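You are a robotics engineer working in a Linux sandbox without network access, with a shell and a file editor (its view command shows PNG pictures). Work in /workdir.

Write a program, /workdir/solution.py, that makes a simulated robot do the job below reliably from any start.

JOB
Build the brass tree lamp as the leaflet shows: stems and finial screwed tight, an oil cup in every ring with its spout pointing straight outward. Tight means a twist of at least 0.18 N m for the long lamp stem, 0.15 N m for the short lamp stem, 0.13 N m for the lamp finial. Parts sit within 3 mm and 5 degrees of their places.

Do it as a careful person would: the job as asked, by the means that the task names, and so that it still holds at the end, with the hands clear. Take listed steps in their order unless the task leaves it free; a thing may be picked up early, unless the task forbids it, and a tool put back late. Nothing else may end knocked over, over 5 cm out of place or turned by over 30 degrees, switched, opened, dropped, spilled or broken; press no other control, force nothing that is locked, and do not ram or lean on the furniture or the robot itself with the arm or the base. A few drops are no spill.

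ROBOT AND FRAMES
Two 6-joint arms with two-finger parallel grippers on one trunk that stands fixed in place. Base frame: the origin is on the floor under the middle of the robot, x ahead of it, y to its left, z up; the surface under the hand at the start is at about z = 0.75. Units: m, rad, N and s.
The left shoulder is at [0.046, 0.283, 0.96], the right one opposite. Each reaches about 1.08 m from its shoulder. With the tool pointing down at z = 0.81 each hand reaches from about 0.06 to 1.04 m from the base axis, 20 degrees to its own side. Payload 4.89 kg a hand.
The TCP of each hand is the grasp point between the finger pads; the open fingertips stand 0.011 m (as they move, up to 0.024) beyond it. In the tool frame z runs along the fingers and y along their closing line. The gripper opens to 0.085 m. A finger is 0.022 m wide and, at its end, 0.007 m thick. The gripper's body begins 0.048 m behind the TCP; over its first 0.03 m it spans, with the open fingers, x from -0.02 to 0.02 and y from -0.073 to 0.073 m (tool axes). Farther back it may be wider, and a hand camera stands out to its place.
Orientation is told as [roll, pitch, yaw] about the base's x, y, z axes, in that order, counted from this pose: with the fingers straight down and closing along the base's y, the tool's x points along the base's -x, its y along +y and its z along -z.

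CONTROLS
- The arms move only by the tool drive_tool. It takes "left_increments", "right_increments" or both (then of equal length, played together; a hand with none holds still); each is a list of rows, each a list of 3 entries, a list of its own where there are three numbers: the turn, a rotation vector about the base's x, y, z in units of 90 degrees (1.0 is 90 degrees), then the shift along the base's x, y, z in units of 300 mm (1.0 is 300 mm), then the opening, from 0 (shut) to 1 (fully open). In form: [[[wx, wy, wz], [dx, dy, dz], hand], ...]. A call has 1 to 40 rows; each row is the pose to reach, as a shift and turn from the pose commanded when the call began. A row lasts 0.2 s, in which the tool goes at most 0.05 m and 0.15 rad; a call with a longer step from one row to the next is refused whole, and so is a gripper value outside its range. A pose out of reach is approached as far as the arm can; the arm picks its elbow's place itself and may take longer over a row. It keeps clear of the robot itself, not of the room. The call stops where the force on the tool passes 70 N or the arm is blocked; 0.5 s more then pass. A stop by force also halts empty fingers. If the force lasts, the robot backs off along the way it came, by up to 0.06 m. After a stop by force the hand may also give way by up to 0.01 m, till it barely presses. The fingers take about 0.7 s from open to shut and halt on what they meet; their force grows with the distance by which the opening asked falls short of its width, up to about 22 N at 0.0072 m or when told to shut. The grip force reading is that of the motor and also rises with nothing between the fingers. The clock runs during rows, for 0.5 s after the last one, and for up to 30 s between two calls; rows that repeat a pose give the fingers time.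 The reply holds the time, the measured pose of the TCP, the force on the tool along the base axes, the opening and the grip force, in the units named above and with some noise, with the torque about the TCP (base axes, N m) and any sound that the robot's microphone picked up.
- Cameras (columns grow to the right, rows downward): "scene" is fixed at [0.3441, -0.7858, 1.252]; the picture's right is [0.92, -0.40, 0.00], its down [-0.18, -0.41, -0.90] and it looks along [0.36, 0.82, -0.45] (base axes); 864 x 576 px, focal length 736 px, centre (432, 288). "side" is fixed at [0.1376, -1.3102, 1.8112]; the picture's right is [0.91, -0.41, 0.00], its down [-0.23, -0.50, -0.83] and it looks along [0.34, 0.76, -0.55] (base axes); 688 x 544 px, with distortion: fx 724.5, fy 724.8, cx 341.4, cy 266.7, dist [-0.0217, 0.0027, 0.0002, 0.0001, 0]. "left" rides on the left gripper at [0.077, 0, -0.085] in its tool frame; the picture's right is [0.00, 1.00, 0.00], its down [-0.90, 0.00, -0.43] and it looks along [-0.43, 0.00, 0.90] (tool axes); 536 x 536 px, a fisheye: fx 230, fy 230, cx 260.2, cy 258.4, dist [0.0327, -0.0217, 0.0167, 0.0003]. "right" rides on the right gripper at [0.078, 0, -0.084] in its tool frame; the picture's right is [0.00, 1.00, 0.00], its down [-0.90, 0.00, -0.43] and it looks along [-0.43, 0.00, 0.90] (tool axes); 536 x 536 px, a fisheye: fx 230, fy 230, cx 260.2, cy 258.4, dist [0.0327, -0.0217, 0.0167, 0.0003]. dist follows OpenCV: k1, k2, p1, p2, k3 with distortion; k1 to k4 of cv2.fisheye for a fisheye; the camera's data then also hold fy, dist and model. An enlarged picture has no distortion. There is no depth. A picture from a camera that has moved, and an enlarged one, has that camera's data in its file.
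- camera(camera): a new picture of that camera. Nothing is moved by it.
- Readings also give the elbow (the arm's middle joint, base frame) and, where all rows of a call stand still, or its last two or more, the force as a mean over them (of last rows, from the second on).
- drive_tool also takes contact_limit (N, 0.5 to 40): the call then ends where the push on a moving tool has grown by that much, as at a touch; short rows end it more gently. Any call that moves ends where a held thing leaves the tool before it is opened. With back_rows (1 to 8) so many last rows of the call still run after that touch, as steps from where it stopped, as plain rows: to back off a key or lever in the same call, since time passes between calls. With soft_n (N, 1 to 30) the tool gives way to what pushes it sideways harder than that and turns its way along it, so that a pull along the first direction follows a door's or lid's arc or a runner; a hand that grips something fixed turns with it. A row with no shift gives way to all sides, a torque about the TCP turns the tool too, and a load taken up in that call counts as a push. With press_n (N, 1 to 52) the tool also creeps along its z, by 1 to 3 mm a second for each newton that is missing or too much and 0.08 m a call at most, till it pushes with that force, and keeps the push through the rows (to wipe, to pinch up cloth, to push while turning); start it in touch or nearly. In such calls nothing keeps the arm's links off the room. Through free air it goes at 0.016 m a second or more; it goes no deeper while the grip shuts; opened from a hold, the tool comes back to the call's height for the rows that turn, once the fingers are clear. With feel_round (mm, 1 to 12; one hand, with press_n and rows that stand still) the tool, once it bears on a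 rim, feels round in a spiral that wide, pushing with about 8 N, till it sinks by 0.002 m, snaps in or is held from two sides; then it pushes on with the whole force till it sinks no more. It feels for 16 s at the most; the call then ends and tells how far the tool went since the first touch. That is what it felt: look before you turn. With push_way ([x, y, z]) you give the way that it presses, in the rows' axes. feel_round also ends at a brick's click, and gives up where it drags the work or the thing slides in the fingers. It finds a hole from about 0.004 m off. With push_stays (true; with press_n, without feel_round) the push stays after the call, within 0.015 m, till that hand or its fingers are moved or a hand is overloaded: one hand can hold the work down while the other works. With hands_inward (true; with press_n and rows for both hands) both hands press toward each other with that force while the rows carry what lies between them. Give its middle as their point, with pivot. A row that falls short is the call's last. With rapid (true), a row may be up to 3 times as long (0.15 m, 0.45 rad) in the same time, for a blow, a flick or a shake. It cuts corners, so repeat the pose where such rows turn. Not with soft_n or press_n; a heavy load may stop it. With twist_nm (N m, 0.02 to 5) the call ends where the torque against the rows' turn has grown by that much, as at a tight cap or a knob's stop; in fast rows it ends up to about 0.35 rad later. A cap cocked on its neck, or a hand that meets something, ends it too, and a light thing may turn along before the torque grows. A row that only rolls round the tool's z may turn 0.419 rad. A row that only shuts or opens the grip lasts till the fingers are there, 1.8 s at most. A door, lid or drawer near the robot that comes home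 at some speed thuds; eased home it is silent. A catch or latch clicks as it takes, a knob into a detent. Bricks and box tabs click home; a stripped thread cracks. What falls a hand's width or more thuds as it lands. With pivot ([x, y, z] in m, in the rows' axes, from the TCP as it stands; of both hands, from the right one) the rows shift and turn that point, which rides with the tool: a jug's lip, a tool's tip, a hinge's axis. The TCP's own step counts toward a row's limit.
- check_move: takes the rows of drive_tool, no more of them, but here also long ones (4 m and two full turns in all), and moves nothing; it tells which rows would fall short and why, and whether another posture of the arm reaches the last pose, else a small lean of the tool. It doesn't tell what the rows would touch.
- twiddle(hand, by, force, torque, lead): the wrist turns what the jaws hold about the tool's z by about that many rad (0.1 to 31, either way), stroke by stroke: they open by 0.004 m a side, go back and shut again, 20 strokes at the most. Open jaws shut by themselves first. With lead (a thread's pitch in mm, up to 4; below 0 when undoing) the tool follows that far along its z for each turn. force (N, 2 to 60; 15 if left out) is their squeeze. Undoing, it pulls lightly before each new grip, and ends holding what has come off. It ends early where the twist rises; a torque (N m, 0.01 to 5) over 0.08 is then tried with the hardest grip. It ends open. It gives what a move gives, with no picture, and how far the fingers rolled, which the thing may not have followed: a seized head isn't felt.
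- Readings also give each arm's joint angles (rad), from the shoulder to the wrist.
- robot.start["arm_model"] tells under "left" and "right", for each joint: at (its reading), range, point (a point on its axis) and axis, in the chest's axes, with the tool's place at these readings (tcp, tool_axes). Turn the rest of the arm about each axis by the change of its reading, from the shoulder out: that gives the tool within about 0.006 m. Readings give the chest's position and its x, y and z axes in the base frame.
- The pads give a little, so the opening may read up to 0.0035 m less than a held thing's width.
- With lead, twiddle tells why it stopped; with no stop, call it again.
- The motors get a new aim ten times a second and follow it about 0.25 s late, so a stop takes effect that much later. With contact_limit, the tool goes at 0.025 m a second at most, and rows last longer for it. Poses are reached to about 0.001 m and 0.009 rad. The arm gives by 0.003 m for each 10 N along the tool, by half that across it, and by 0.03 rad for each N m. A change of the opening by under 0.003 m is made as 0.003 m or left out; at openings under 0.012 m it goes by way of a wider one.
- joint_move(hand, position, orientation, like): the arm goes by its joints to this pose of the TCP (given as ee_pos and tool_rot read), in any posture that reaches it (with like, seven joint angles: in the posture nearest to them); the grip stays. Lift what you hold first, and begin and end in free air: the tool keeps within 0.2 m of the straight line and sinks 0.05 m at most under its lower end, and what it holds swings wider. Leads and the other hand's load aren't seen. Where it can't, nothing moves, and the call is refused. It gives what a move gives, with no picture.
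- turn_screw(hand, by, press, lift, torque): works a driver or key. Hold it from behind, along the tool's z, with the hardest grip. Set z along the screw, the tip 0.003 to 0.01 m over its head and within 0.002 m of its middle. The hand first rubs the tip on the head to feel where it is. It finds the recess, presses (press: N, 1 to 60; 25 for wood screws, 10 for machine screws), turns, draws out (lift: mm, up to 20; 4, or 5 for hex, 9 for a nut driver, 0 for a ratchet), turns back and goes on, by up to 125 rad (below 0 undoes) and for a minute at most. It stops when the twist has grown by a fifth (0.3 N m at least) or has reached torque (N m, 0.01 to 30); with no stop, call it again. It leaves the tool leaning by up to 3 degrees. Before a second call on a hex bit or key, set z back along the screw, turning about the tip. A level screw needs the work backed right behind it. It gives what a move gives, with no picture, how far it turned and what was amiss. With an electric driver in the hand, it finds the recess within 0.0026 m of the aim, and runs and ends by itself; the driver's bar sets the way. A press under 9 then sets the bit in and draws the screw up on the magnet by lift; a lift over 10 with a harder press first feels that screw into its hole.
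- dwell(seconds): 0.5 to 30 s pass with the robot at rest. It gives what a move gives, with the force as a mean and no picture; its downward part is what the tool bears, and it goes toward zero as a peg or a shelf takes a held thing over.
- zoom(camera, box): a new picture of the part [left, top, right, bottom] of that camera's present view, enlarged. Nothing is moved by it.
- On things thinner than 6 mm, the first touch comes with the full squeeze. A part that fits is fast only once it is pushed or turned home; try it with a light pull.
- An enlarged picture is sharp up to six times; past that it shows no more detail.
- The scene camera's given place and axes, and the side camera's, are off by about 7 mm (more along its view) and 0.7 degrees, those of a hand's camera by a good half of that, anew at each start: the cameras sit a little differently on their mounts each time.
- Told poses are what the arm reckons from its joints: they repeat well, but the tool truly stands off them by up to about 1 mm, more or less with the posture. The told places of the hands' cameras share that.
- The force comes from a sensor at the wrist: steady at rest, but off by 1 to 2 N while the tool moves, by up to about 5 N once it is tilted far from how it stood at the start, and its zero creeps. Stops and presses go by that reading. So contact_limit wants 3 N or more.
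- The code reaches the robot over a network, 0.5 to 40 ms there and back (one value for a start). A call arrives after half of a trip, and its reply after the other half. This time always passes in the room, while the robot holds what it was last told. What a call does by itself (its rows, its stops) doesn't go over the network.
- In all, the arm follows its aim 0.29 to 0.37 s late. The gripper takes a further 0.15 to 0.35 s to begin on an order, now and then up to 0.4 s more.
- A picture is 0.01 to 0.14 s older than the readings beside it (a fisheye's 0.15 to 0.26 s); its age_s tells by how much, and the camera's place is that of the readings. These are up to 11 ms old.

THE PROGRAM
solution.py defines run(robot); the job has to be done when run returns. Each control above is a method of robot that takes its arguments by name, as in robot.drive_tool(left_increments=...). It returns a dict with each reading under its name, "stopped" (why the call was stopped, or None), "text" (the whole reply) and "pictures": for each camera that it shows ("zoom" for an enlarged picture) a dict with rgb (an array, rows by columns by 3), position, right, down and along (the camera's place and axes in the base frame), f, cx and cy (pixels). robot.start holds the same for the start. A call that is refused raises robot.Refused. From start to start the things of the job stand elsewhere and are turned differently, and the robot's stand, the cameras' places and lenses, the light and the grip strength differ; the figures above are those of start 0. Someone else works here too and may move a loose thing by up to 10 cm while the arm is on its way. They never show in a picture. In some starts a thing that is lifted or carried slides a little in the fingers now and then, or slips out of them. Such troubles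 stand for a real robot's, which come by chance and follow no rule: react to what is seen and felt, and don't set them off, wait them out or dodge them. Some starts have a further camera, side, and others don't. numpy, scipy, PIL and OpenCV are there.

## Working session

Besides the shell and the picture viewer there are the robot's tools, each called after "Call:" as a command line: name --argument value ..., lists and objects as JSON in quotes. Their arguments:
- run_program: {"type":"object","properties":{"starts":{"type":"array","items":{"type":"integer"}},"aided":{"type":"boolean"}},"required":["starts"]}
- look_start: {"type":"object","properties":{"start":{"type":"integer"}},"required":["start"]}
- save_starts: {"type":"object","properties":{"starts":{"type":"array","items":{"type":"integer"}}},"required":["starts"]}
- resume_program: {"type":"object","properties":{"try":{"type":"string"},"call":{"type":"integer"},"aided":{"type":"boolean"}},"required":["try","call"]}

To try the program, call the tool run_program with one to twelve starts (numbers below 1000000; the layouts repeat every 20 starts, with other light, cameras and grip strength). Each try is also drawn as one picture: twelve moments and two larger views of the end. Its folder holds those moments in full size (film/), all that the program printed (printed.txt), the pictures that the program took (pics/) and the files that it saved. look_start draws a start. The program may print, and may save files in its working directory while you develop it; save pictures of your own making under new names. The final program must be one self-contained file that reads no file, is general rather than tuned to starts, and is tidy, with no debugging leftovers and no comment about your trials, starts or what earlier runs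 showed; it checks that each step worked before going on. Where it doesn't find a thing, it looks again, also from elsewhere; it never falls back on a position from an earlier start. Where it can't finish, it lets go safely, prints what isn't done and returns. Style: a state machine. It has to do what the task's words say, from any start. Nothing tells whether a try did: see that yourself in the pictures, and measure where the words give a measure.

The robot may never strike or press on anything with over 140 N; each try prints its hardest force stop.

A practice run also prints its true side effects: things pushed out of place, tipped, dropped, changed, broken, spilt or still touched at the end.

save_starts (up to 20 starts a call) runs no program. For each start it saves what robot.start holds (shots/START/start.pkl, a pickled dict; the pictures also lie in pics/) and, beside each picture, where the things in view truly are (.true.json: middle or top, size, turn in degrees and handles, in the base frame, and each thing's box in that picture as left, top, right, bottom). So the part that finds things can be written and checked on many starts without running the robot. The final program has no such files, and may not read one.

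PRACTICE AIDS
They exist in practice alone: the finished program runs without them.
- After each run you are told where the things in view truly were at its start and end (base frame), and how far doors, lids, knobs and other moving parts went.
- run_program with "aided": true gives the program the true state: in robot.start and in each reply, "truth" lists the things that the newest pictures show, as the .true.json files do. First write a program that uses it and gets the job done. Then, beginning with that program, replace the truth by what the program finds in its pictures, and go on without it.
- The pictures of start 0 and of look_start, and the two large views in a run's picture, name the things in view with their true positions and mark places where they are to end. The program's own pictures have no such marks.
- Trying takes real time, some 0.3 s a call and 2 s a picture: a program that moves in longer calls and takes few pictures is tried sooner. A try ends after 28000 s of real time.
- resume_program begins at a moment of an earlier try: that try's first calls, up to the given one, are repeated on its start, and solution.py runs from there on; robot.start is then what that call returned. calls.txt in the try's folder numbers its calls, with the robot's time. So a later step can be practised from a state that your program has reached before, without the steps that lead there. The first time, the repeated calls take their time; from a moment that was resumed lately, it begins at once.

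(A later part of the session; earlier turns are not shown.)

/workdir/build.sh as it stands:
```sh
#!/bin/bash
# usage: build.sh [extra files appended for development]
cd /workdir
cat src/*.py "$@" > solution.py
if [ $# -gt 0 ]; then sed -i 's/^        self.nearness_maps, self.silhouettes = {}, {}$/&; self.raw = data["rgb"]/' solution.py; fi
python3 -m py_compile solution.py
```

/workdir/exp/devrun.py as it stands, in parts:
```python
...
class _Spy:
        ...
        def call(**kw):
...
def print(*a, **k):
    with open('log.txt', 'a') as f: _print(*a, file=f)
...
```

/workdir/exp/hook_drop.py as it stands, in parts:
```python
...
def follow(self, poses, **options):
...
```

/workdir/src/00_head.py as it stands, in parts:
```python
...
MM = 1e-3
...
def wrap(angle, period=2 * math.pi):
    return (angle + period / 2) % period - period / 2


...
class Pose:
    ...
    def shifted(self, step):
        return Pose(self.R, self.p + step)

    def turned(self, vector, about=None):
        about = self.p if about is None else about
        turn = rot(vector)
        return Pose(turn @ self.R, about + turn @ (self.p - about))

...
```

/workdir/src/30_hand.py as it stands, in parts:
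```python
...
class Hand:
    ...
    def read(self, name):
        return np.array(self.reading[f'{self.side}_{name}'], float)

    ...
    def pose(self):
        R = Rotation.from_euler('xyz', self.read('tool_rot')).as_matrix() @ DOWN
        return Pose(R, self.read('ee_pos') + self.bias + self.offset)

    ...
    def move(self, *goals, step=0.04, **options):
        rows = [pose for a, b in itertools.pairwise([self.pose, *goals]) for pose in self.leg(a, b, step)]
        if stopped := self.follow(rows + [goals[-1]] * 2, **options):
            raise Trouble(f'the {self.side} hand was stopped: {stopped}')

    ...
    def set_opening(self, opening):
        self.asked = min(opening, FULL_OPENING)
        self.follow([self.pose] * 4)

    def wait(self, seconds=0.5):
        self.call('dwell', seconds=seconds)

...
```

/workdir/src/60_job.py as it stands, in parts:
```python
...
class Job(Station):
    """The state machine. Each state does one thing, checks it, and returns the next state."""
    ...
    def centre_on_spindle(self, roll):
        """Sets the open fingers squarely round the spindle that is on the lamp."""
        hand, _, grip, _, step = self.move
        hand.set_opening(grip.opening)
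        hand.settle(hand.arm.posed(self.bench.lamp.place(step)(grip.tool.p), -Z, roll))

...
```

```bash
cd /workdir && sed -n 1,32p runs/018_start6/log.txt | cut -c1-200; awk '/^\[135 /,/^\[178 /' runs/018_start6/log.txt | cut -c1-170;  awk '/^\[384 /,/^\[464 /' runs/018_start6/log.txt | cut -c1-170
```

```text
[0 t=0 cpu=0] look_round
[6 t=15 cpu=3] survey
[59 t=138 cpu=34] choose
[59 t=138 cpu=35] approach l large lamp tier [0.649 0.354 0.768] -> large lamp tier tilt 0->0 lean 0 w 30
    close: shift [-0.53  0.32  0.  ] turn 0.0 agr 0.71 like 0.84
[61 t=165 cpu=35] grasp
      felt False off goal [ 0.05 -0.    0.19]
[64 t=174 cpu=35] carry
[65 t=178 cpu=36] aim
    held: shift [9.14 0.   7.25] turn [ -0.  -24.   -0.1] agr 0.12->0.17 like 0.20
aim: the large lamp tier was not seen well in the fingers
[66 t=178 cpu=36] recover
      wait: Tz 0.010 op 29.1 yaw 2.790
[67 t=180 cpu=36] carry
[68 t=185 cpu=36] aim
    held: shift [ 3.61 -0.01  0.3 ] turn [ 0.  23.2 -0.2] agr 0.06->0.18 like 0.20
[69 t=185 cpu=36] lower
    #73 l 33 rows {'contact_limit': 4.0} -> stopped in row 29 (left hand): touch F[ 0.2  0.4 -2.9] T[-0.06 -0.02  0.01] op 29.1
      felt True off goal [ 0.45 -0.43  6.84]
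[73 t=195 cpu=37] release
[75 t=199 cpu=37] choose
[75 t=199 cpu=37] search
    plan: [('large lamp tier', [0.607, 0.326, 0.768], 0)]
[86 t=229 cpu=39] choose
[86 t=229 cpu=40] approach l large lamp tier [0.607 0.326 0.768] -> large lamp tier tilt 0->0 lean 0 w 30
    close: shift [-0.19  0.01  0.  ] turn 0.0 agr 0.68 like 0.72
[88 t=234 cpu=41] grasp
      felt False off goal [ 0.   -0.33 -0.47]
[91 t=243 cpu=41] carry
[92 t=248 cpu=41] aim
    held: shift [ 0.49  0.05 -0.95] turn [-0.1 -0.1  0.1] agr 0.61->0.75 like 0.88
    lamp: shift [0.13 0.01 0.13] yaws [] agr [0.82]
[135 t=429 cpu=46] tighten
      wait: Tz 0.020 op 41.8 yaw -1.163
    #141 r 20 rows {'twist_nm': 0.06} -> stopped in row 5 (right hand): the torque grew by the amount asked F[-0.3  0.5  0.3] T[ 0.01 -0.01 -0.07] op 27.6
      wait: Tz 0.090 op 27.6 yaw 2.962
      wait: Tz 0.110 op 27.6 yaw 2.946
      wait: Tz 0.120 op 27.6 yaw 2.924
      wait: Tz 0.140 op 27.6 yaw 2.906
      wait: Tz 0.120 op 27.6 yaw 2.884
      wait: Tz 0.120 op 27.6 yaw 2.866
      wait: Tz 0.070 op 27.6 yaw 2.840
      wait: Tz 0.070 op 27.3 yaw 2.825
      wait: Tz 0.100 op 27.3 yaw 2.803
      wait: Tz 0.140 op 27.3 yaw 2.788
      wait: Tz 0.170 op 27.3 yaw 2.767
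      wait: Tz 0.210 op 27.3 yaw 2.746
      wait: Tz 0.210 op 26.7 yaw 2.725
      wait: Tz 0.220 op 26.7 yaw 2.704
      wait: Tz 0.270 op 26.7 yaw 2.689
[171 t=492 cpu=47] release
[173 t=497 cpu=47] check
    lamp: shift [ 0.02 -0.39 -0.68] yaws [-0.8] agr [0.84 0.74 0.67]
    seated long lamp stem off [-0.08  0.07 -0.29] tilt 0.1 turn -0.0 agr 0.70
[178 t=505 cpu=49] choose
[384 t=1220 cpu=167] tighten
      wait: Tz 0.000 op 41.8 yaw -1.165
    #392 r 20 rows {'twist_nm': 0.06} -> stopped in row 3 (right hand): the torque grew by the amount asked F[-0.2  0.3  0.9] T[-0.03  0.1  -0.04] op 27.6
      wait: Tz 0.030 op 27.6 yaw 2.985
      wait: Tz 0.050 op 27.6 yaw 2.962
      wait: Tz 0.060 op 27.6 yaw 2.946
      wait: Tz 0.050 op 27.6 yaw 2.920
      wait: Tz 0.070 op 27.6 yaw 2.905
      wait: Tz 0.090 op 27.6 yaw 2.884
      wait: Tz 0.080 op 27.6 yaw 2.866
      wait: Tz 0.090 op 27.6 yaw 2.842
      wait: Tz 0.090 op 27.6 yaw 2.826
      wait: Tz 0.070 op 27.6 yaw 2.802
      wait: Tz 0.070 op 27.6 yaw 2.786
      wait: Tz 0.080 op 27.3 yaw 2.762
      wait: Tz 0.070 op 27.3 yaw 2.746
      wait: Tz 0.090 op 27.3 yaw 2.723
      wait: Tz 0.110 op 27.3 yaw 2.706
      wait: Tz 0.110 op 27.3 yaw 2.681
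      wait: Tz 0.080 op 27.3 yaw 2.666
      wait: Tz 0.100 op 27.3 yaw 2.641
      wait: Tz 0.120 op 27.3 yaw 2.627
      wait: Tz 0.110 op 27.3 yaw 2.604
[432 t=1303 cpu=168] tighten
      wait: Tz 0.010 op 42.5 yaw -1.163
    #439 r 40 rows {'twist_nm': 0.06} -> stopped in row 2 (right hand): the torque grew by the amount asked F[-0.3  0.3  1.1] T[-0.07  0.03 -0.07] op 27.6
      wait: Tz 0.160 op 27.6 yaw -1.180
      wait: Tz 0.170 op 27.6 yaw -1.199
      wait: Tz 0.160 op 27.6 yaw -1.222
      wait: Tz 0.180 op 27.6 yaw -1.238
      wait: Tz 0.180 op 27.6 yaw -1.261
      wait: Tz 0.210 op 27.6 yaw -1.276
      wait: Tz 0.170 op 27.6 yaw -1.297
      wait: Tz 0.170 op 27.6 yaw -1.320
      wait: Tz 0.220 op 27.6 yaw -1.341
[457 t=1340 cpu=168] release
[459 t=1344 cpu=168] check
    lamp: shift [ 0.02  0.15 -1.36] yaws [-1.8 43.5] agr [0.79 0.62 0.66 0.14 0.6 ]
    lamp: shift [ 0.07  0.09 -0.96] yaws [-1.7 36.1] agr [0.83 0.68 0.68 0.69 0.55]
    seated short lamp stem off [-0.02  0.08 -0.53] tilt 0.4 turn -0.0 agr 0.65
[464 t=1357 cpu=176] choose
```

```bash
cd /workdir && awk '/^\[607 /,/^\[853 /' runs/018_start6/log.txt | cut -c1-170 | awk '{ if ($1=="wait:") printf "%s/%s/%s ", $3,$5,$7; else print }'
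```

```text
[607 t=1806 cpu=271] choose
[607 t=1806 cpu=271] approach r lamp finial [ 0.801 -0.25   0.796] -> lamp finial tilt 0->0 lean 0 w 26
    close: shift [-1.3  -0.12  0.  ] turn -0.5 agr 0.76 like 0.91
[609 t=1816 cpu=271] grasp
      felt False off goal [ 0.15  0.19 -0.09]
[612 t=1826 cpu=271] carry
[613 t=1830 cpu=271] aim
    held: shift [-0.54  0.04 -0.  ] turn [ 0.4 -0.1  0. ] agr 0.47->0.68 like 0.98
    lamp: shift [-0.23  0.02  0.46] yaws [-1.9 36.4  0.3] agr [0.75 0.74 0.51 0.52 0.71 0.72]
[614 t=1830 cpu=273] lower
    #618 r 17 rows {'contact_limit': 4.0} -> stopped in row 11 (right hand): touch F[ 0.4 -0.4 -0.6] T[0.07 0.07 0.  ] op 25.7
      felt True off goal [-0.29  0.1  10.05]
[619 t=1841 cpu=273] aim
    held: shift [-0.16  0.04  0.4 ] turn [-0.  -0.9 -0. ] agr 0.62->0.62 like 0.99
    lamp: shift [-0.07  0.11  0.22] yaws [-2.  36.2  0.3] agr [0.79 0.76 0.54 0.52 0.78 0.71]
[620 t=1841 cpu=275] lower
    #624 r 17 rows {'contact_limit': 4.0} -> stopped in row 12 (right hand): touch F[2.5 1.7 0.7] T[0.03 0.07 0.04] op 25.1
      felt True off goal [0.38 0.02 6.13]
[624 t=1850 cpu=275] screw
    #625 twiddle {'hand': 'right', 'by': 31, 'force': 10, 'lead': 1.0, 'torque': 0.08} -> None | fingers rolled: 18.151 strokes: 7
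    #630 twiddle {'hand': 'right', 'by': 17.448111843077516, 'force': 10, 'lead': 1.0, 'torque': 0.08} -> None | fingers rolled: 15.708 strokes: 6
    #635 twiddle {'hand': 'right', 'by': 1.740111843077516, 'force': 10, 'lead': 1.0, 'torque': 0.08} -> None | fingers rolled: 1.745 strokes: 2
[637 t=2011 cpu=275] tighten
0.020/38.4/-1.170     #644 r 20 rows {'twist_nm': 0.06} -> stopped in row 6 (right hand): the torque grew by the amount asked F[0.8 0.1 0.6] T[-0.03  0.11 -0.05] op 25.1
0.050/25.1/2.905 0.060/25.1/2.886 0.050/25.1/2.861 0.050/25.1/2.845 0.070/25.1/2.823 0.080/25.1/2.807 0.080/25.1/2.788 0.070/25.1/2.762 0.070/25.1/2.746 0.080/25.1/2.723 0.090/25.1/2.705 0.090/25.1/2.684 0.100/25.1/2.666 0.090/25.1/2.641 0.100/25.1/2.625 0.100/25.1/2.601 0.090/25.1/2.585 0.120/25.1/2.561 0.110/25.1/2.545 0.100/25.1/2.521 [684 t=2086 cpu=275] tighten
0.030/40.3/-1.163     #689 r 40 rows {'twist_nm': 0.06} -> stopped in row 2 (right hand): the torque grew by the amount asked F[0.6 0.1 0.6] T[-0.02  0.1  -0.22] op 25.1
0.120/25.1/-1.177 0.120/25.1/-1.201 0.130/25.1/-1.223 0.140/25.1/-1.242 0.140/25.1/-1.261 0.140/25.1/-1.280 0.150/25.1/-1.302 0.140/25.1/-1.318 0.140/25.1/-1.341 0.150/25.1/-1.358 0.160/25.1/-1.381 0.180/25.1/-1.399 0.170/25.1/-1.421 0.170/25.1/-1.439 0.180/25.1/-1.461 0.180/25.1/-1.479 0.180/25.1/-1.501 0.180/25.1/-1.516 0.200/25.7/-1.538 0.190/25.7/-1.561 [729 t=2149 cpu=275] tighten
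0.030/40.3/-1.156     #736 r 40 rows {'twist_nm': 0.06} -> stopped in row 2 (right hand): the torque grew by the amount asked F[-0.3  0.1  0.9] T[ 0.   -0.04 -0.22] op 26.0
0.170/26.0/-1.170 0.160/26.0/-1.193 0.160/26.0/-1.212 0.190/26.0/-1.234 0.160/26.0/-1.248 0.160/26.0/-1.271 0.160/26.0/-1.294 0.150/26.0/-1.313 0.160/26.0/-1.334 0.180/26.0/-1.349 0.140/26.0/-1.372 0.170/26.0/-1.397 0.160/26.0/-1.411 0.160/25.7/-1.434 0.140/25.7/-1.451 0.140/25.7/-1.473 0.140/25.7/-1.493 0.090/25.7/-1.517 0.090/25.7/-1.533 0.130/25.1/-1.556 [776 t=2211 cpu=275] tighten
0.030/40.3/-1.161     #781 r 40 rows {'twist_nm': 0.06} -> stopped in row 2 (right hand): the torque grew by the amount asked F[ 0.1 -0.4  0.2] T[ 0.02  0.02 -0.04] op 25.7
0.200/25.7/-1.177 0.210/25.7/-1.197 0.200/25.7/-1.213 0.190/25.7/-1.234 0.190/25.7/-1.257 0.210/25.7/-1.278 0.200/25.7/-1.299 0.200/25.7/-1.315 0.200/25.7/-1.336 0.200/25.7/-1.358 0.200/26.0/-1.379 0.210/26.0/-1.395 0.210/26.0/-1.418 0.200/26.0/-1.439 0.190/26.0/-1.461 0.210/26.0/-1.479 0.200/26.0/-1.501 0.200/26.0/-1.519 0.190/26.0/-1.540 0.200/26.0/-1.559 [821 t=2271 cpu=275] tighten
0.030/40.0/-1.159     #828 r 40 rows {'twist_nm': 0.06} -> stopped in row 2 (right hand): the torque grew by the amount asked F[0.3 0.3 0.5] T[-0.04  0.03 -0.39] op 25.7
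0.180/25.7/-1.175 0.100/25.7/-1.201 0.100/25.7/-1.217 0.140/25.1/-1.234 0.170/25.1/-1.257 0.200/25.1/-1.275 0.190/25.1/-1.296 0.210/25.1/-1.318 0.230/25.1/-1.334 [846 t=2305 cpu=275] release
[848 t=2310 cpu=275] check
    lamp: shift [ 0.04  0.29 -1.1 ] yaws [-3.2 35.2 -0.7] agr [0.61 0.3  0.53 0.17 0.58 0.13 0.55]
    lamp: shift [ 0.1   0.2  -0.97] yaws [ -5.8  23.  -29.6] agr [0.81 0.54 0.65 0.6  0.62 0.67 0.56]
    seated lamp finial off [-0.05  0.14  0.2 ] tilt 0.3 turn 0.0 agr 0.52
[853 t=2322 cpu=285] choose
```

```bash
cd /workdir && ls runs; for r in 015_start1 016_start0 016_start2 016_start3 016_start5 017_start2; do echo == $r; awk '/\] (screw|tighten)$/{p=1} /\] choose$/{p=0} p' runs/$r/log.txt | grep -v -E "release|felt|seated" | cut -c1-175 | awk '{ if ($1=="wait:") printf "%s/%s/%s ", $3,$5,$7; else print }' | sed -e "s/'hand': //; s/'force': //; s/'lead': //; s/'torque': //" ; done | head -120
```

```text
002_start0
003_start0
004_start1
005_start0
006_start0
007_start0
009_start1
009_start10
009_start13
009_start18
009_start4
009_start8
010_start1
011_start1
012_start1
013_start1
014_start1
015_start1
016_start0
016_start2
016_start3
016_start5
017_start2
018_start3
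018_start6
== 015_start1
== 016_start0
[118 t=315 cpu=88] screw
    #119 twiddle {'left', 'by': 31, 6, 1.5} -> None | fingers rolled: 18.5 strokes: 7
    #123 twiddle {'left', 'by': 31, 6, 1.5} -> it turns too hard, or the strokes slip, at about 0.47 N m | fingers rolled: 7.47 strokes: 7 stopped: it
[126 t=450 cpu=88] tighten
twists [0.   0.41 0.41]
[132 t=461 cpu=88] check
    lamp: shift [-0.89 -0.18 -0.58] yaws [-1.5] agr [0.85 0.39 0.68]
    lamp: shift [ 0.13 -0.17 -0.24] yaws [-3.1] agr [0.86 0.79 0.6 ]
[286 t=871 cpu=133] screw
    #287 twiddle {'right', 'by': 31, 6, 1.25} -> None | fingers rolled: 17.977 strokes: 7
    #291 twiddle {'right', 'by': 31, 6, 1.25} -> it turns too hard, or the strokes slip, at about 0.46 N m | fingers rolled: 7.802 strokes: 7 stopped:
[292 t=1002 cpu=133] tighten
twists [0.   0.23 0.22]
[298 t=1013 cpu=133] check
    lamp: shift [-0.21  0.   -0.56] yaws [-3.  41.7] agr [0.84 0.7  0.74 0.75 0.55]
[418 t=1332 cpu=166] screw
    #419 twiddle {'right', 'by': 31, 6, 1.0} -> None | fingers rolled: 18.5 strokes: 7
    #423 twiddle {'right', 'by': 31, 6, 1.0} -> None | fingers rolled: 15.708 strokes: 6
    #425 twiddle {'right', 'by': 31, 6, 1.0} -> it turns too hard, or the strokes slip, at about 0.41 N m | fingers rolled: 4.485 strokes: 6 stopped: 
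[428 t=1518 cpu=166] tighten
twists [0.   0.19 0.26]
[434 t=1528 cpu=166] check
    lamp: shift [ 0.11  0.11 -0.52] yaws [-3.3 41.1 -4.1] agr [0.83 0.69 0.73 0.64 0.67 0.71 0.63]
== 016_start2
[106 t=293 cpu=76] screw
    #107 twiddle {'left', 'by': 31, 6, 1.5} -> None | fingers rolled: 18.151 strokes: 7
    #111 twiddle {'left', 'by': 31, 6, 1.5} -> it turns too hard, or the strokes slip, at about 0.57 N m | fingers rolled: 7.313 strokes: 7 stopped: i
[114 t=427 cpu=76] tighten
twists [0.   0.25 0.37]
[120 t=438 cpu=76] check
    lamp: shift [-0.1   0.7  -0.47] yaws [0.1] agr [0.65 0.07 0.71]
    lamp: shift [-0.07 -0.31 -0.26] yaws [-14.9] agr [0.86 0.76 0.68]
[290 t=919 cpu=129] screw
    #291 twiddle {'right', 'by': 31, 6, 1.25} -> None | fingers rolled: 18.151 strokes: 7
    #295 twiddle {'right', 'by': 31, 6, 1.25} -> it turns too hard, or the strokes slip, at about 0.69 N m | fingers rolled: 7.4 strokes: 7 stopped: i
[298 t=1052 cpu=129] tighten
twists [0.   0.36 0.33]
[304 t=1062 cpu=129] check
    lamp: shift [ 0.4   0.01 -0.75] yaws [-17.   29.9] agr [0.8  0.69 0.71 0.27 0.71]
    lamp: shift [ 0.4   0.04 -0.35] yaws [-17.1  26.1] agr [0.8  0.7  0.71 0.76 0.6 ]
[405 t=1349 cpu=165] screw
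    #406 twiddle {'left', 'by': 31, 6, 1.0} -> None | fingers rolled: 15.01 strokes: 8
    #410 twiddle {'left', 'by': 31, 6, 1.0} -> None | fingers rolled: 15.708 strokes: 6
    #414 twiddle {'left', 'by': 31, 6, 1.0} -> it turns too hard, or the strokes slip, at about 0.64 N m | fingers rolled: 6.964 strokes: 7 stopped: i
[417 t=1546 cpu=165] tighten
twists [0.   0.19 0.25]
[423 t=1556 cpu=165] check
    lamp: shift [-0.03  0.08 -0.56] yaws [-17.4  25.7 -17.5] agr [0.87 0.69 0.64 0.65 0.69 0.74 0.62]
== 016_start3
== 016_start5
[97 t=279 cpu=85] screw
    #98 twiddle {'left', 'by': 31, 6, 1.5} -> None | fingers rolled: 17.977 strokes: 7
    #100 twiddle {'left', 'by': 31, 6, 1.5} -> it turns too hard, or the strokes slip, at about 0.60 N m | fingers rolled: 7.714 strokes: 7 stopped: i
[103 t=412 cpu=85] tighten
twists [0.   0.33 0.4 ]
[109 t=423 cpu=85] check
    lamp: shift [-0.2   0.06 -0.84] yaws [0.2] agr [0.64 0.08 0.66]
    lamp: shift [-0.14  0.02 -0.56] yaws [-14.6] agr [0.89 0.79 0.62]
[248 t=807 cpu=127] screw
    #249 twiddle {'right', 'by': 31, 6, 1.25} -> None | fingers rolled: 15.01 strokes: 8
    #253 twiddle {'right', 'by': 31, 6, 1.25} -> it turns too hard, or the strokes slip, at about 0.71 N m | fingers rolled: 10.158 strokes: 8 stopped
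[256 t=953 cpu=127] tighten
twists [0.   0.33 0.35]
[262 t=963 cpu=127] check
    lamp: shift [-0.23 -0.27 -1.14] yaws [-14.7  30.2] agr [0.8  0.71 0.73 0.41 0.67]
    lamp: shift [ 0.74 -0.33 -0.8 ] yaws [-14.7  28.8] agr [0.81 0.73 0.74 0.74 0.58]
[358 t=1237 cpu=163] screw
    #359 twiddle {'right', 'by': 31, 6, 1.0} -> None | fingers rolled: 17.977 strokes: 7
    #363 twiddle {'right', 'by': 31, 6, 1.0} -> None | fingers rolled: 15.708 strokes: 6
    #367 twiddle {'right', 'by': 31, 6, 1.0} -> it turns too hard, or the strokes slip, at about 0.68 N m | fingers rolled: 4.573 strokes: 6 stopped: 
[370 t=1432 cpu=164] tighten
twists [0.   0.17 0.35 0.28]
[377 t=1444 cpu=164] check
    lamp: shift [-0.28  0.14 -0.83] yaws [-14.8  28.6 -14.4] agr [0.77 0.67 0.69 0.64 0.66 0.69 0.63]
== 017_start2
```

```bash
cd /workdir && ls runs/018_start6 && ls runs/018_start6/snap | grep -E "tighten|screw" ; sed -n 385,395p runs/018_start6/calls.txt | cut -c1-200
cat > exp/hook.py <<'EOF'
def yaws(hand):
    r = spy.robot.camera(camera='scene'); spy.n += 1
    return [(t['name'][:6], t.get('turn_deg', t.get('turn'))) for t in r.get('truth', []) if 'tier' in t['name'] or 'foot' in t['name']]
def stroke(hand, turn, row, twist=None):
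    y0 = hand.pose.yaw; pitch = job.move.step.shape.pitch
    n = max(1, int(round(abs(turn) / row)))
    poses = [hand.pose.turned(-Z * t).shifted(-Z * t * pitch * MM / (2 * math.pi)) for t in np.linspace(0, turn, n + 1)[1:]]
    s = hand.follow(poses, **({'twist_nm': twist} if twist else {}))
    print(f'  stroke {turn} row {row} twist {twist}: stopped {bool(s)} turned {wrap(y0 - hand.pose.yaw):.3f} Tz {hand.read("torque")[2]:.2f} op {hand.opening / MM:.1f}')
    return s
def tighten(self):
    hand = self.move.hand
    r = spy.robot.camera(camera='scene'); print(r.get('truth', [None])[0])
    self.centre_on_spindle(self.STROKE / 2)
    hand.wait(1.0); hand.set_opening(0); print(yaws(hand))
    stroke(hand, 3.0, 0.075, 0.28)
    print(hand.reading['text'][:1500])
    for _ in range(3): hand.wait(0.5)
    print(yaws(hand))
    for k in range(2):
        self.centre_on_spindle(self.STROKE / 2); hand.set_opening(0)
        stroke(hand, 1.0, 0.05, 0.28)
        for _ in range(2): hand.wait(0.5)
        print(yaws(hand))
    for tw in (0.1, 0.15, 0.2, 0.25, 0.3, 0.35):
        self.centre_on_spindle(0); hand.set_opening(0)
        s = stroke(hand, -1.0, 0.05, tw); hand.wait(0.5)
        print(yaws(hand))
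        if not s: break
    return None
Job.tighten = tighten
EOF
echo /workdir/runs/018_start6/snap/0384_tighten.pkl > exp/resume.txt; ./build.sh exp/devrun.py
```

```text
calls.txt
film
film.png
log.txt
pics
printed.txt
snap
solution.py
0125_screw.pkl
0135_tighten.pkl
0375_screw.pkl
0384_tighten.pkl
0432_tighten.pkl
0624_screw.pkl
0637_tighten.pkl
0684_tighten.pkl
0729_tighten.pkl
0776_tighten.pkl
0821_tighten.pkl
385 1221.7 s drive_tool
386 1227.8 s drive_tool
387 1229.0 s drive_tool
388 1230.2 s drive_tool
389 1231.8 s dwell
390 1233.6 s drive_tool
391 1250.2 s drive_tool
392 1251.7 s drive_tool
393 1252.8 s drive_tool
394 1254.3 s dwell
395 1255.3 s drive_tool
```

Call:
resume_program --try "018_start6" --call 384 --aided true

```text
start 6: the program ran to its end; ended at 1313 s after 61 calls; force stops 0; side effects: gl stem1 is still touched; picture: runs/019_start6/film.png
truly, at the start (base frame, m): lamp foot middle [0.67, 0.05, 0.81], turned -90.0 degrees; oil cup middle [0.575, -0.109, 0.772], turned -90.0 degrees; oil cup middle [0.575, -0.184, 0.772], turned -90.0 degrees; oil cup middle [0.575, -0.259, 0.772], turned -90.0 degrees; large lamp tier middle [0.65, 0.355, 0.767], turned 0.0 degrees; oil cup middle [0.649, -0.109, 0.772], turned -90.0 degrees; oil cup middle [0.649, -0.184, 0.772], turned -90.0 degrees; medium lamp tier middle [0.81, 0.215, 0.767], turned -70.0 degrees; oil cup middle [0.575, -0.334, 0.772], turned -90.0 degrees; oil cup middle [0.649, -0.259, 0.772], turned -90.0 degrees; oil cup middle [0.649, -0.334, 0.772], turned -90.0 degrees; oil cup middle [0.723, -0.109, 0.772], turned -90.0 degrees; small lamp tier middle [0.841, 0.398, 0.767], turned -75.0 degrees; oil cup middle [0.723, -0.184, 0.772], turned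 -90.0 degrees; oil cup middle [0.723, -0.259, 0.772], turned -90.0 degrees; oil cup middle [0.723, -0.334, 0.772], turned -90.0 degrees
truly, at the end (base frame, m): lamp foot middle [0.67, 0.05, 0.81], turned -90.0 degrees; oil cup middle [0.627, 0.13, 0.85], turned 120.0 degrees; oil cup middle [0.716, -0.031, 0.85], turned -61.0 degrees; oil cup middle [0.575, -0.259, 0.772], turned -90.0 degrees; large lamp tier middle [0.671, 0.049, 0.842], turned -31.0 degrees; oil cup middle [0.763, 0.048, 0.85], turned 0.0 degrees; oil cup middle [0.578, 0.05, 0.85], turned 179.0 degrees; medium lamp tier middle [0.671, 0.051, 0.928], turned -31.0 degrees; oil cup middle [0.575, -0.334, 0.772], turned -90.0 degrees; oil cup middle [0.649, -0.259, 0.772], turned -90.0 degrees; oil cup middle [0.649, -0.334, 0.772], turned -90.0 degrees; oil cup middle [0.718, 0.129, 0.85], turned 60.0 degrees; small lamp tier middle [0.841, 0.398, 0.767], turned -75.0 degrees; oil cup middle [0.624, -0.031, 0.85], turned -121.0 degrees; oil cup middle [0.723, -0.259, 0.772], turned -90.0 degrees; oil cup middle [0.723, -0.334, 0.772], turned -90.0 degrees
```

```bash
cd /workdir && cat runs/019_start6/log.txt | cut -c1-260
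```

```text
{'name': 'lamp foot', 'centre': [0.67, 0.05, 0.81], 'size': [0.144, 0.144, 0.102], 'yaw': -90.0, 'tilt': 0, 'foot_top_z': [0.759, 0.861]}
      wait: Tz 0.010 op 41.8 yaw -1.166
[('lamp f', None), ('large ', None), ('medium', None), ('small ', None)]
    #392 r 38 rows {'twist_nm': 0.28} -> stopped in row 34 (right hand): the torque grew by the amount asked F[0.5 0.3 0.5] T[-0.05  0.1  -0.23] op 27.3
  stroke 3.0 row 0.075 twist 0.28: stopped True turned 2.465 Tz -0.23 op 27.3
t: 1241.8
left_ee_pos: [0.451, 0.4503, 1.0784]
left_tool_rot: [0.0, -0.002, -0.004]
left_contact_force: [-0.3, -0.9, 0.5]
left_torque: [0.12, -0.08, 0.01]
left_opening: 0.0443
left_gripper_force: 0.0
left_joint angles: [-0.426, -0.288, 0.0, 1.979, 1.693, 1.571, -0.429]
left_elbow: [-0.0471, 0.3638, 1.368]
right_ee_pos: [0.6702, 0.0496, 0.9983]
right_tool_rot: [0.002, 0.0, -0.489]
right_contact_force: [0.5, 0.3, 0.5]
right_torque: [-0.05, 0.1, -0.23]
right_opening: 0.0273
right_gripper_force: 33.8
right_joint angles: [0.48, 0.686, 0.0, 1.011, 1.698, 1.569, 0.969]
right_elbow: [0.2951, -0.2889, 1.2891]
right joints allow a turn about the tool's z of: [2.094, -4.014]
chest position: [0.0, -0.0, 0.96]
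chest axes: [[1.0, 0.0, 0.0], [0.0, 1.0, 0.0], [0.0, 0.0, 1.0]]
stopped in row 34 (right hand): the torque grew by the amount asked; the commanded pose is now the measured one
      wait: Tz -0.110 op 27.3 yaw 2.659
      wait: Tz -0.050 op 27.3 yaw 2.660
      wait: Tz -0.030 op 27.3 yaw 2.660
[('lamp f', None), ('large ', None), ('medium', None), ('small ', None)]
    #402 r 20 rows {'twist_nm': 0.28} -> stopped in row 3 (right hand): the torque grew by the amount asked F[-0.4  0.2  0.6] T[ 0.02  0.04 -0.19] op 27.6
  stroke 1.0 row 0.05 twist 0.28: stopped True turned 0.050 Tz -0.19 op 27.6
      wait: Tz -0.090 op 27.6 yaw -1.210
      wait: Tz -0.050 op 27.6 yaw -1.208
[('lamp f', None), ('large ', None), ('medium', None), ('small ', None)]
    #411 r 20 rows {'twist_nm': 0.28} -> stopped in row 2 (right hand): the torque grew by the amount asked F[0.3 0.2 0. ] T[-0.05  0.13 -0.15] op 27.3
  stroke 1.0 row 0.05 twist 0.28: stopped True turned 0.013 Tz -0.15 op 27.3
      wait: Tz -0.070 op 27.3 yaw -1.175
      wait: Tz -0.020 op 27.3 yaw -1.173
[('lamp f', None), ('large ', None), ('medium', None), ('small ', None)]
    #420 r 20 rows {'twist_nm': 0.1} -> stopped in row 2 (right hand): the torque grew by the amount asked F[0.2 0.3 0.2] T[-0.07  0.01  0.21] op 27.3
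  stroke -1.0 row 0.05 twist 0.1: stopped True turned -0.007 Tz 0.21 op 27.3
      wait: Tz 0.170 op 27.3 yaw -2.655
[('lamp f', None), ('large ', None), ('medium', None), ('small ', None)]
    #428 r 20 rows {'twist_nm': 0.15} -> stopped in row 2 (right hand): the torque grew by the amount asked F[ 0.7 -0.6  0.9] T[0.04 0.11 0.33] op 27.3
  stroke -1.0 row 0.05 twist 0.15: stopped True turned -0.008 Tz 0.33 op 27.3
      wait: Tz 0.170 op 27.3 yaw -2.653
[('lamp f', None), ('large ', None), ('medium', None), ('small ', None)]
    #436 r 20 rows {'twist_nm': 0.2} -> stopped in row 2 (right hand): the torque grew by the amount asked F[0.2 0.  0.9] T[-0.07  0.02  0.29] op 26.7
  stroke -1.0 row 0.05 twist 0.2: stopped True turned -0.016 Tz 0.29 op 26.7
      wait: Tz 0.160 op 26.7 yaw -2.651
[('lamp f', None), ('large ', None), ('medium', None), ('small ', None)]
  stroke -1.0 row 0.05 twist 0.25: stopped False turned -1.000 Tz 0.00 op 27.3
      wait: Tz 0.010 op 27.3 yaw -1.660
[('lamp f', None), ('large ', None), ('medium', None), ('small ', None)]
```

```bash
cd /workdir && cat > exp/hook.py <<'EOF'
def yaws(hand):
    r = spy.robot.camera(camera='scene'); spy.n += 1
    return [(t['name'][:6], t.get('yaw')) for t in r.get('truth', []) if 'tier' in t['name'] or 'foot' in t['name']]
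def stroke(hand, turn, row, twist=None):
    y0 = hand.pose.yaw; pitch = job.move.step.shape.pitch
    n = max(1, int(round(abs(turn) / row)))
    poses = [hand.pose.turned(-Z * t).shifted(-Z * t * pitch * MM / (2 * math.pi)) for t in np.linspace(0, turn, n + 1)[1:]]
    s = hand.follow(poses, **({'twist_nm': twist} if twist else {}))
    print(f'  stroke {turn} row {row} twist {twist}: stopped {bool(s)} turned {wrap(y0 - hand.pose.yaw):.3f} Tz {hand.read("torque")[2]:.2f} op {hand.opening / MM:.1f}')
    return s
def tighten(self):
    hand = self.move.hand
    self.centre_on_spindle(self.STROKE / 2)
    hand.wait(1.0); hand.set_opening(0); print(yaws(hand))
    stroke(hand, 3.0, 0.05, 0.06)
    print(yaws(hand))
    for k in range(5):
        self.centre_on_spindle(0); y0, t0 = hand.pose.yaw, spy.t
        hand.call('twiddle', hand=hand.side, by=0.3, force=60, torque=0.25, lead=job.move.step.shape.pitch)
        print('turned', wrap(y0 - hand.pose.yaw), spy.t - t0, yaws(hand))
    for tw in (0.15, 0.2, 0.25, 0.3, 0.35):
        self.centre_on_spindle(0); hand.set_opening(0)
        s = stroke(hand, -0.5, 0.025, tw); hand.wait(0.5)
        print(yaws(hand))
        if not s: break
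    return None
Job.tighten = tighten
EOF
```

```text
(no output)
```

Call:
resume_program --try "018_start6" --call 384 --aided true

```text
start 6: the program ran to its end; ended at 1365 s after 52 calls; force stops 0; side effects: gl stem1 is still touched; picture: runs/020_start6/film.png
truly, at the start (base frame, m): lamp foot middle [0.67, 0.05, 0.81], turned -90.0 degrees; oil cup middle [0.575, -0.109, 0.772], turned -90.0 degrees; oil cup middle [0.575, -0.184, 0.772], turned -90.0 degrees; oil cup middle [0.575, -0.259, 0.772], turned -90.0 degrees; large lamp tier middle [0.65, 0.355, 0.767], turned 0.0 degrees; oil cup middle [0.649, -0.109, 0.772], turned -90.0 degrees; oil cup middle [0.649, -0.184, 0.772], turned -90.0 degrees; medium lamp tier middle [0.81, 0.215, 0.767], turned -70.0 degrees; oil cup middle [0.575, -0.334, 0.772], turned -90.0 degrees; oil cup middle [0.649, -0.259, 0.772], turned -90.0 degrees; oil cup middle [0.649, -0.334, 0.772], turned -90.0 degrees; oil cup middle [0.723, -0.109, 0.772], turned -90.0 degrees; small lamp tier middle [0.841, 0.398, 0.767], turned -75.0 degrees; oil cup middle [0.723, -0.184, 0.772], turned -90.0 degrees; oil cup middle [0.723, -0.259, 0.772], turned -90.0 degrees; oil cup middle [0.723, -0.334, 0.772], turned -90.0 degrees
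truly, at the end (base frame, m): lamp foot middle [0.67, 0.05, 0.81], turned -90.0 degrees; oil cup middle [0.627, 0.13, 0.85], turned 120.0 degrees; oil cup middle [0.716, -0.031, 0.85], turned -61.0 degrees; oil cup middle [0.575, -0.259, 0.772], turned -90.0 degrees; large lamp tier middle [0.671, 0.049, 0.842], turned -31.0 degrees; oil cup middle [0.763, 0.048, 0.85], turned 0.0 degrees; oil cup middle [0.578, 0.05, 0.85], turned 179.0 degrees; medium lamp tier middle [0.671, 0.05, 0.928], turned -60.0 degrees; oil cup middle [0.575, -0.334, 0.772], turned -90.0 degrees; oil cup middle [0.649, -0.259, 0.772], turned -90.0 degrees; oil cup middle [0.649, -0.334, 0.772], turned -90.0 degrees; oil cup middle [0.718, 0.129, 0.85], turned 60.0 degrees; small lamp tier middle [0.841, 0.398, 0.767], turned -75.0 degrees; oil cup middle [0.624, -0.031, 0.85], turned -121.0 degrees; oil cup middle [0.723, -0.259, 0.772], turned -90.0 degrees; oil cup middle [0.723, -0.334, 0.772], turned -90.0 degrees
```

```bash
cd /workdir && cat runs/020_start6/log.txt | cut -c1-360
```

```text
      wait: Tz 0.000 op 41.8 yaw -1.161
[('lamp f', -90.0), ('large ', -31.0), ('medium', -91.0), ('small ', -75.0)]
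    #393 r 20 rows {'twist_nm': 0.06} -> stopped in row 5 (right hand): the torque grew by the amount asked F[ 0.7 -0.6  0.6] T[-0.01  0.04 -0.08] op 27.6
  stroke 3.0 row 0.05 twist 0.06: stopped True turned 2.156 Tz -0.08 op 27.6
[('lamp f', -90.0), ('large ', -31.0), ('medium', -91.0), ('small ', -75.0)]
    #399 twiddle {'hand': 'right', 'by': 0.3, 'force': 60, 'torque': 0.25, 'lead': 1.25} -> the twist at the wrist rose to the torque asked for | fingers rolled: 0.0 strokes: 2 stopped: the twist at the wrist rose to the torque asked for
turned 0.20399999999999974 13.699999999999818 [('lamp f', -90.0), ('large ', -31.0), ('medium', -90.0), ('small ', -75.0)]
    #405 twiddle {'hand': 'right', 'by': 0.3, 'force': 60, 'torque': 0.25, 'lead': 1.25} -> the twist at the wrist rose to the torque asked for | fingers rolled: 0.0 strokes: 2 stopped: the twist at the wrist rose to the torque asked for
turned 0.022999999999999687 13.5 [('lamp f', -90.0), ('large ', -31.0), ('medium', -91.0), ('small ', -75.0)]
    #409 twiddle {'hand': 'right', 'by': 0.3, 'force': 60, 'torque': 0.25, 'lead': 1.25} -> the twist at the wrist rose to the torque asked for | fingers rolled: 0.0 strokes: 2 stopped: the twist at the wrist rose to the torque asked for
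turned 0.026000000000000245 13.900000000000091 [('lamp f', -90.0), ('large ', -31.0), ('medium', -90.0), ('small ', -75.0)]
    #413 twiddle {'hand': 'right', 'by': 0.3, 'force': 60, 'torque': 0.25, 'lead': 1.25} -> the twist at the wrist rose to the torque asked for | fingers rolled: 0.0 strokes: 2 stopped: the twist at the wrist rose to the torque asked for
turned 0.020999999999999908 14.199999999999818 [('lamp f', -90.0), ('large ', -31.0), ('medium', -90.0), ('small ', -75.0)]
    #417 twiddle {'hand': 'right', 'by': 0.3, 'force': 60, 'torque': 0.25, 'lead': 1.25} -> the twist at the wrist rose to the torque asked for | fingers rolled: 0.0 strokes: 2 stopped: the twist at the wrist rose to the torque asked for
turned 0.03600000000000003 13.299999999999955 [('lamp f', -90.0), ('large ', -31.0), ('medium', -90.0), ('small ', -75.0)]
    #422 r 20 rows {'twist_nm': 0.15} -> stopped in row 2 (right hand): the torque grew by the amount asked F[ 0.4 -0.3  0.5] T[0.   0.06 0.24] op 27.3
  stroke -0.5 row 0.025 twist 0.15: stopped True turned -0.007 Tz 0.24 op 27.3
      wait: Tz 0.160 op 27.3 yaw -2.658
[('lamp f', -90.0), ('large ', -31.0), ('medium', -89.0), ('small ', -75.0)]
    #428 r 20 rows {'twist_nm': 0.2} -> stopped in row 2 (right hand): the torque grew by the amount asked F[0.9 0.  0.5] T[-0.05  0.11  0.23] op 27.3
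  stroke -0.5 row 0.025 twist 0.2: stopped True turned -0.010 Tz 0.23 op 27.3
      wait: Tz 0.170 op 27.3 yaw -2.655
[('lamp f', -90.0), ('large ', -31.0), ('medium', -88.0), ('small ', -75.0)]
  stroke -0.5 row 0.025 twist 0.25: stopped False turned -0.495 Tz -0.01 op 27.3
      wait: Tz 0.000 op 27.3 yaw -2.165
[('lamp f', -90.0), ('large ', -31.0), ('medium', -60.0), ('small ', -75.0)]
```

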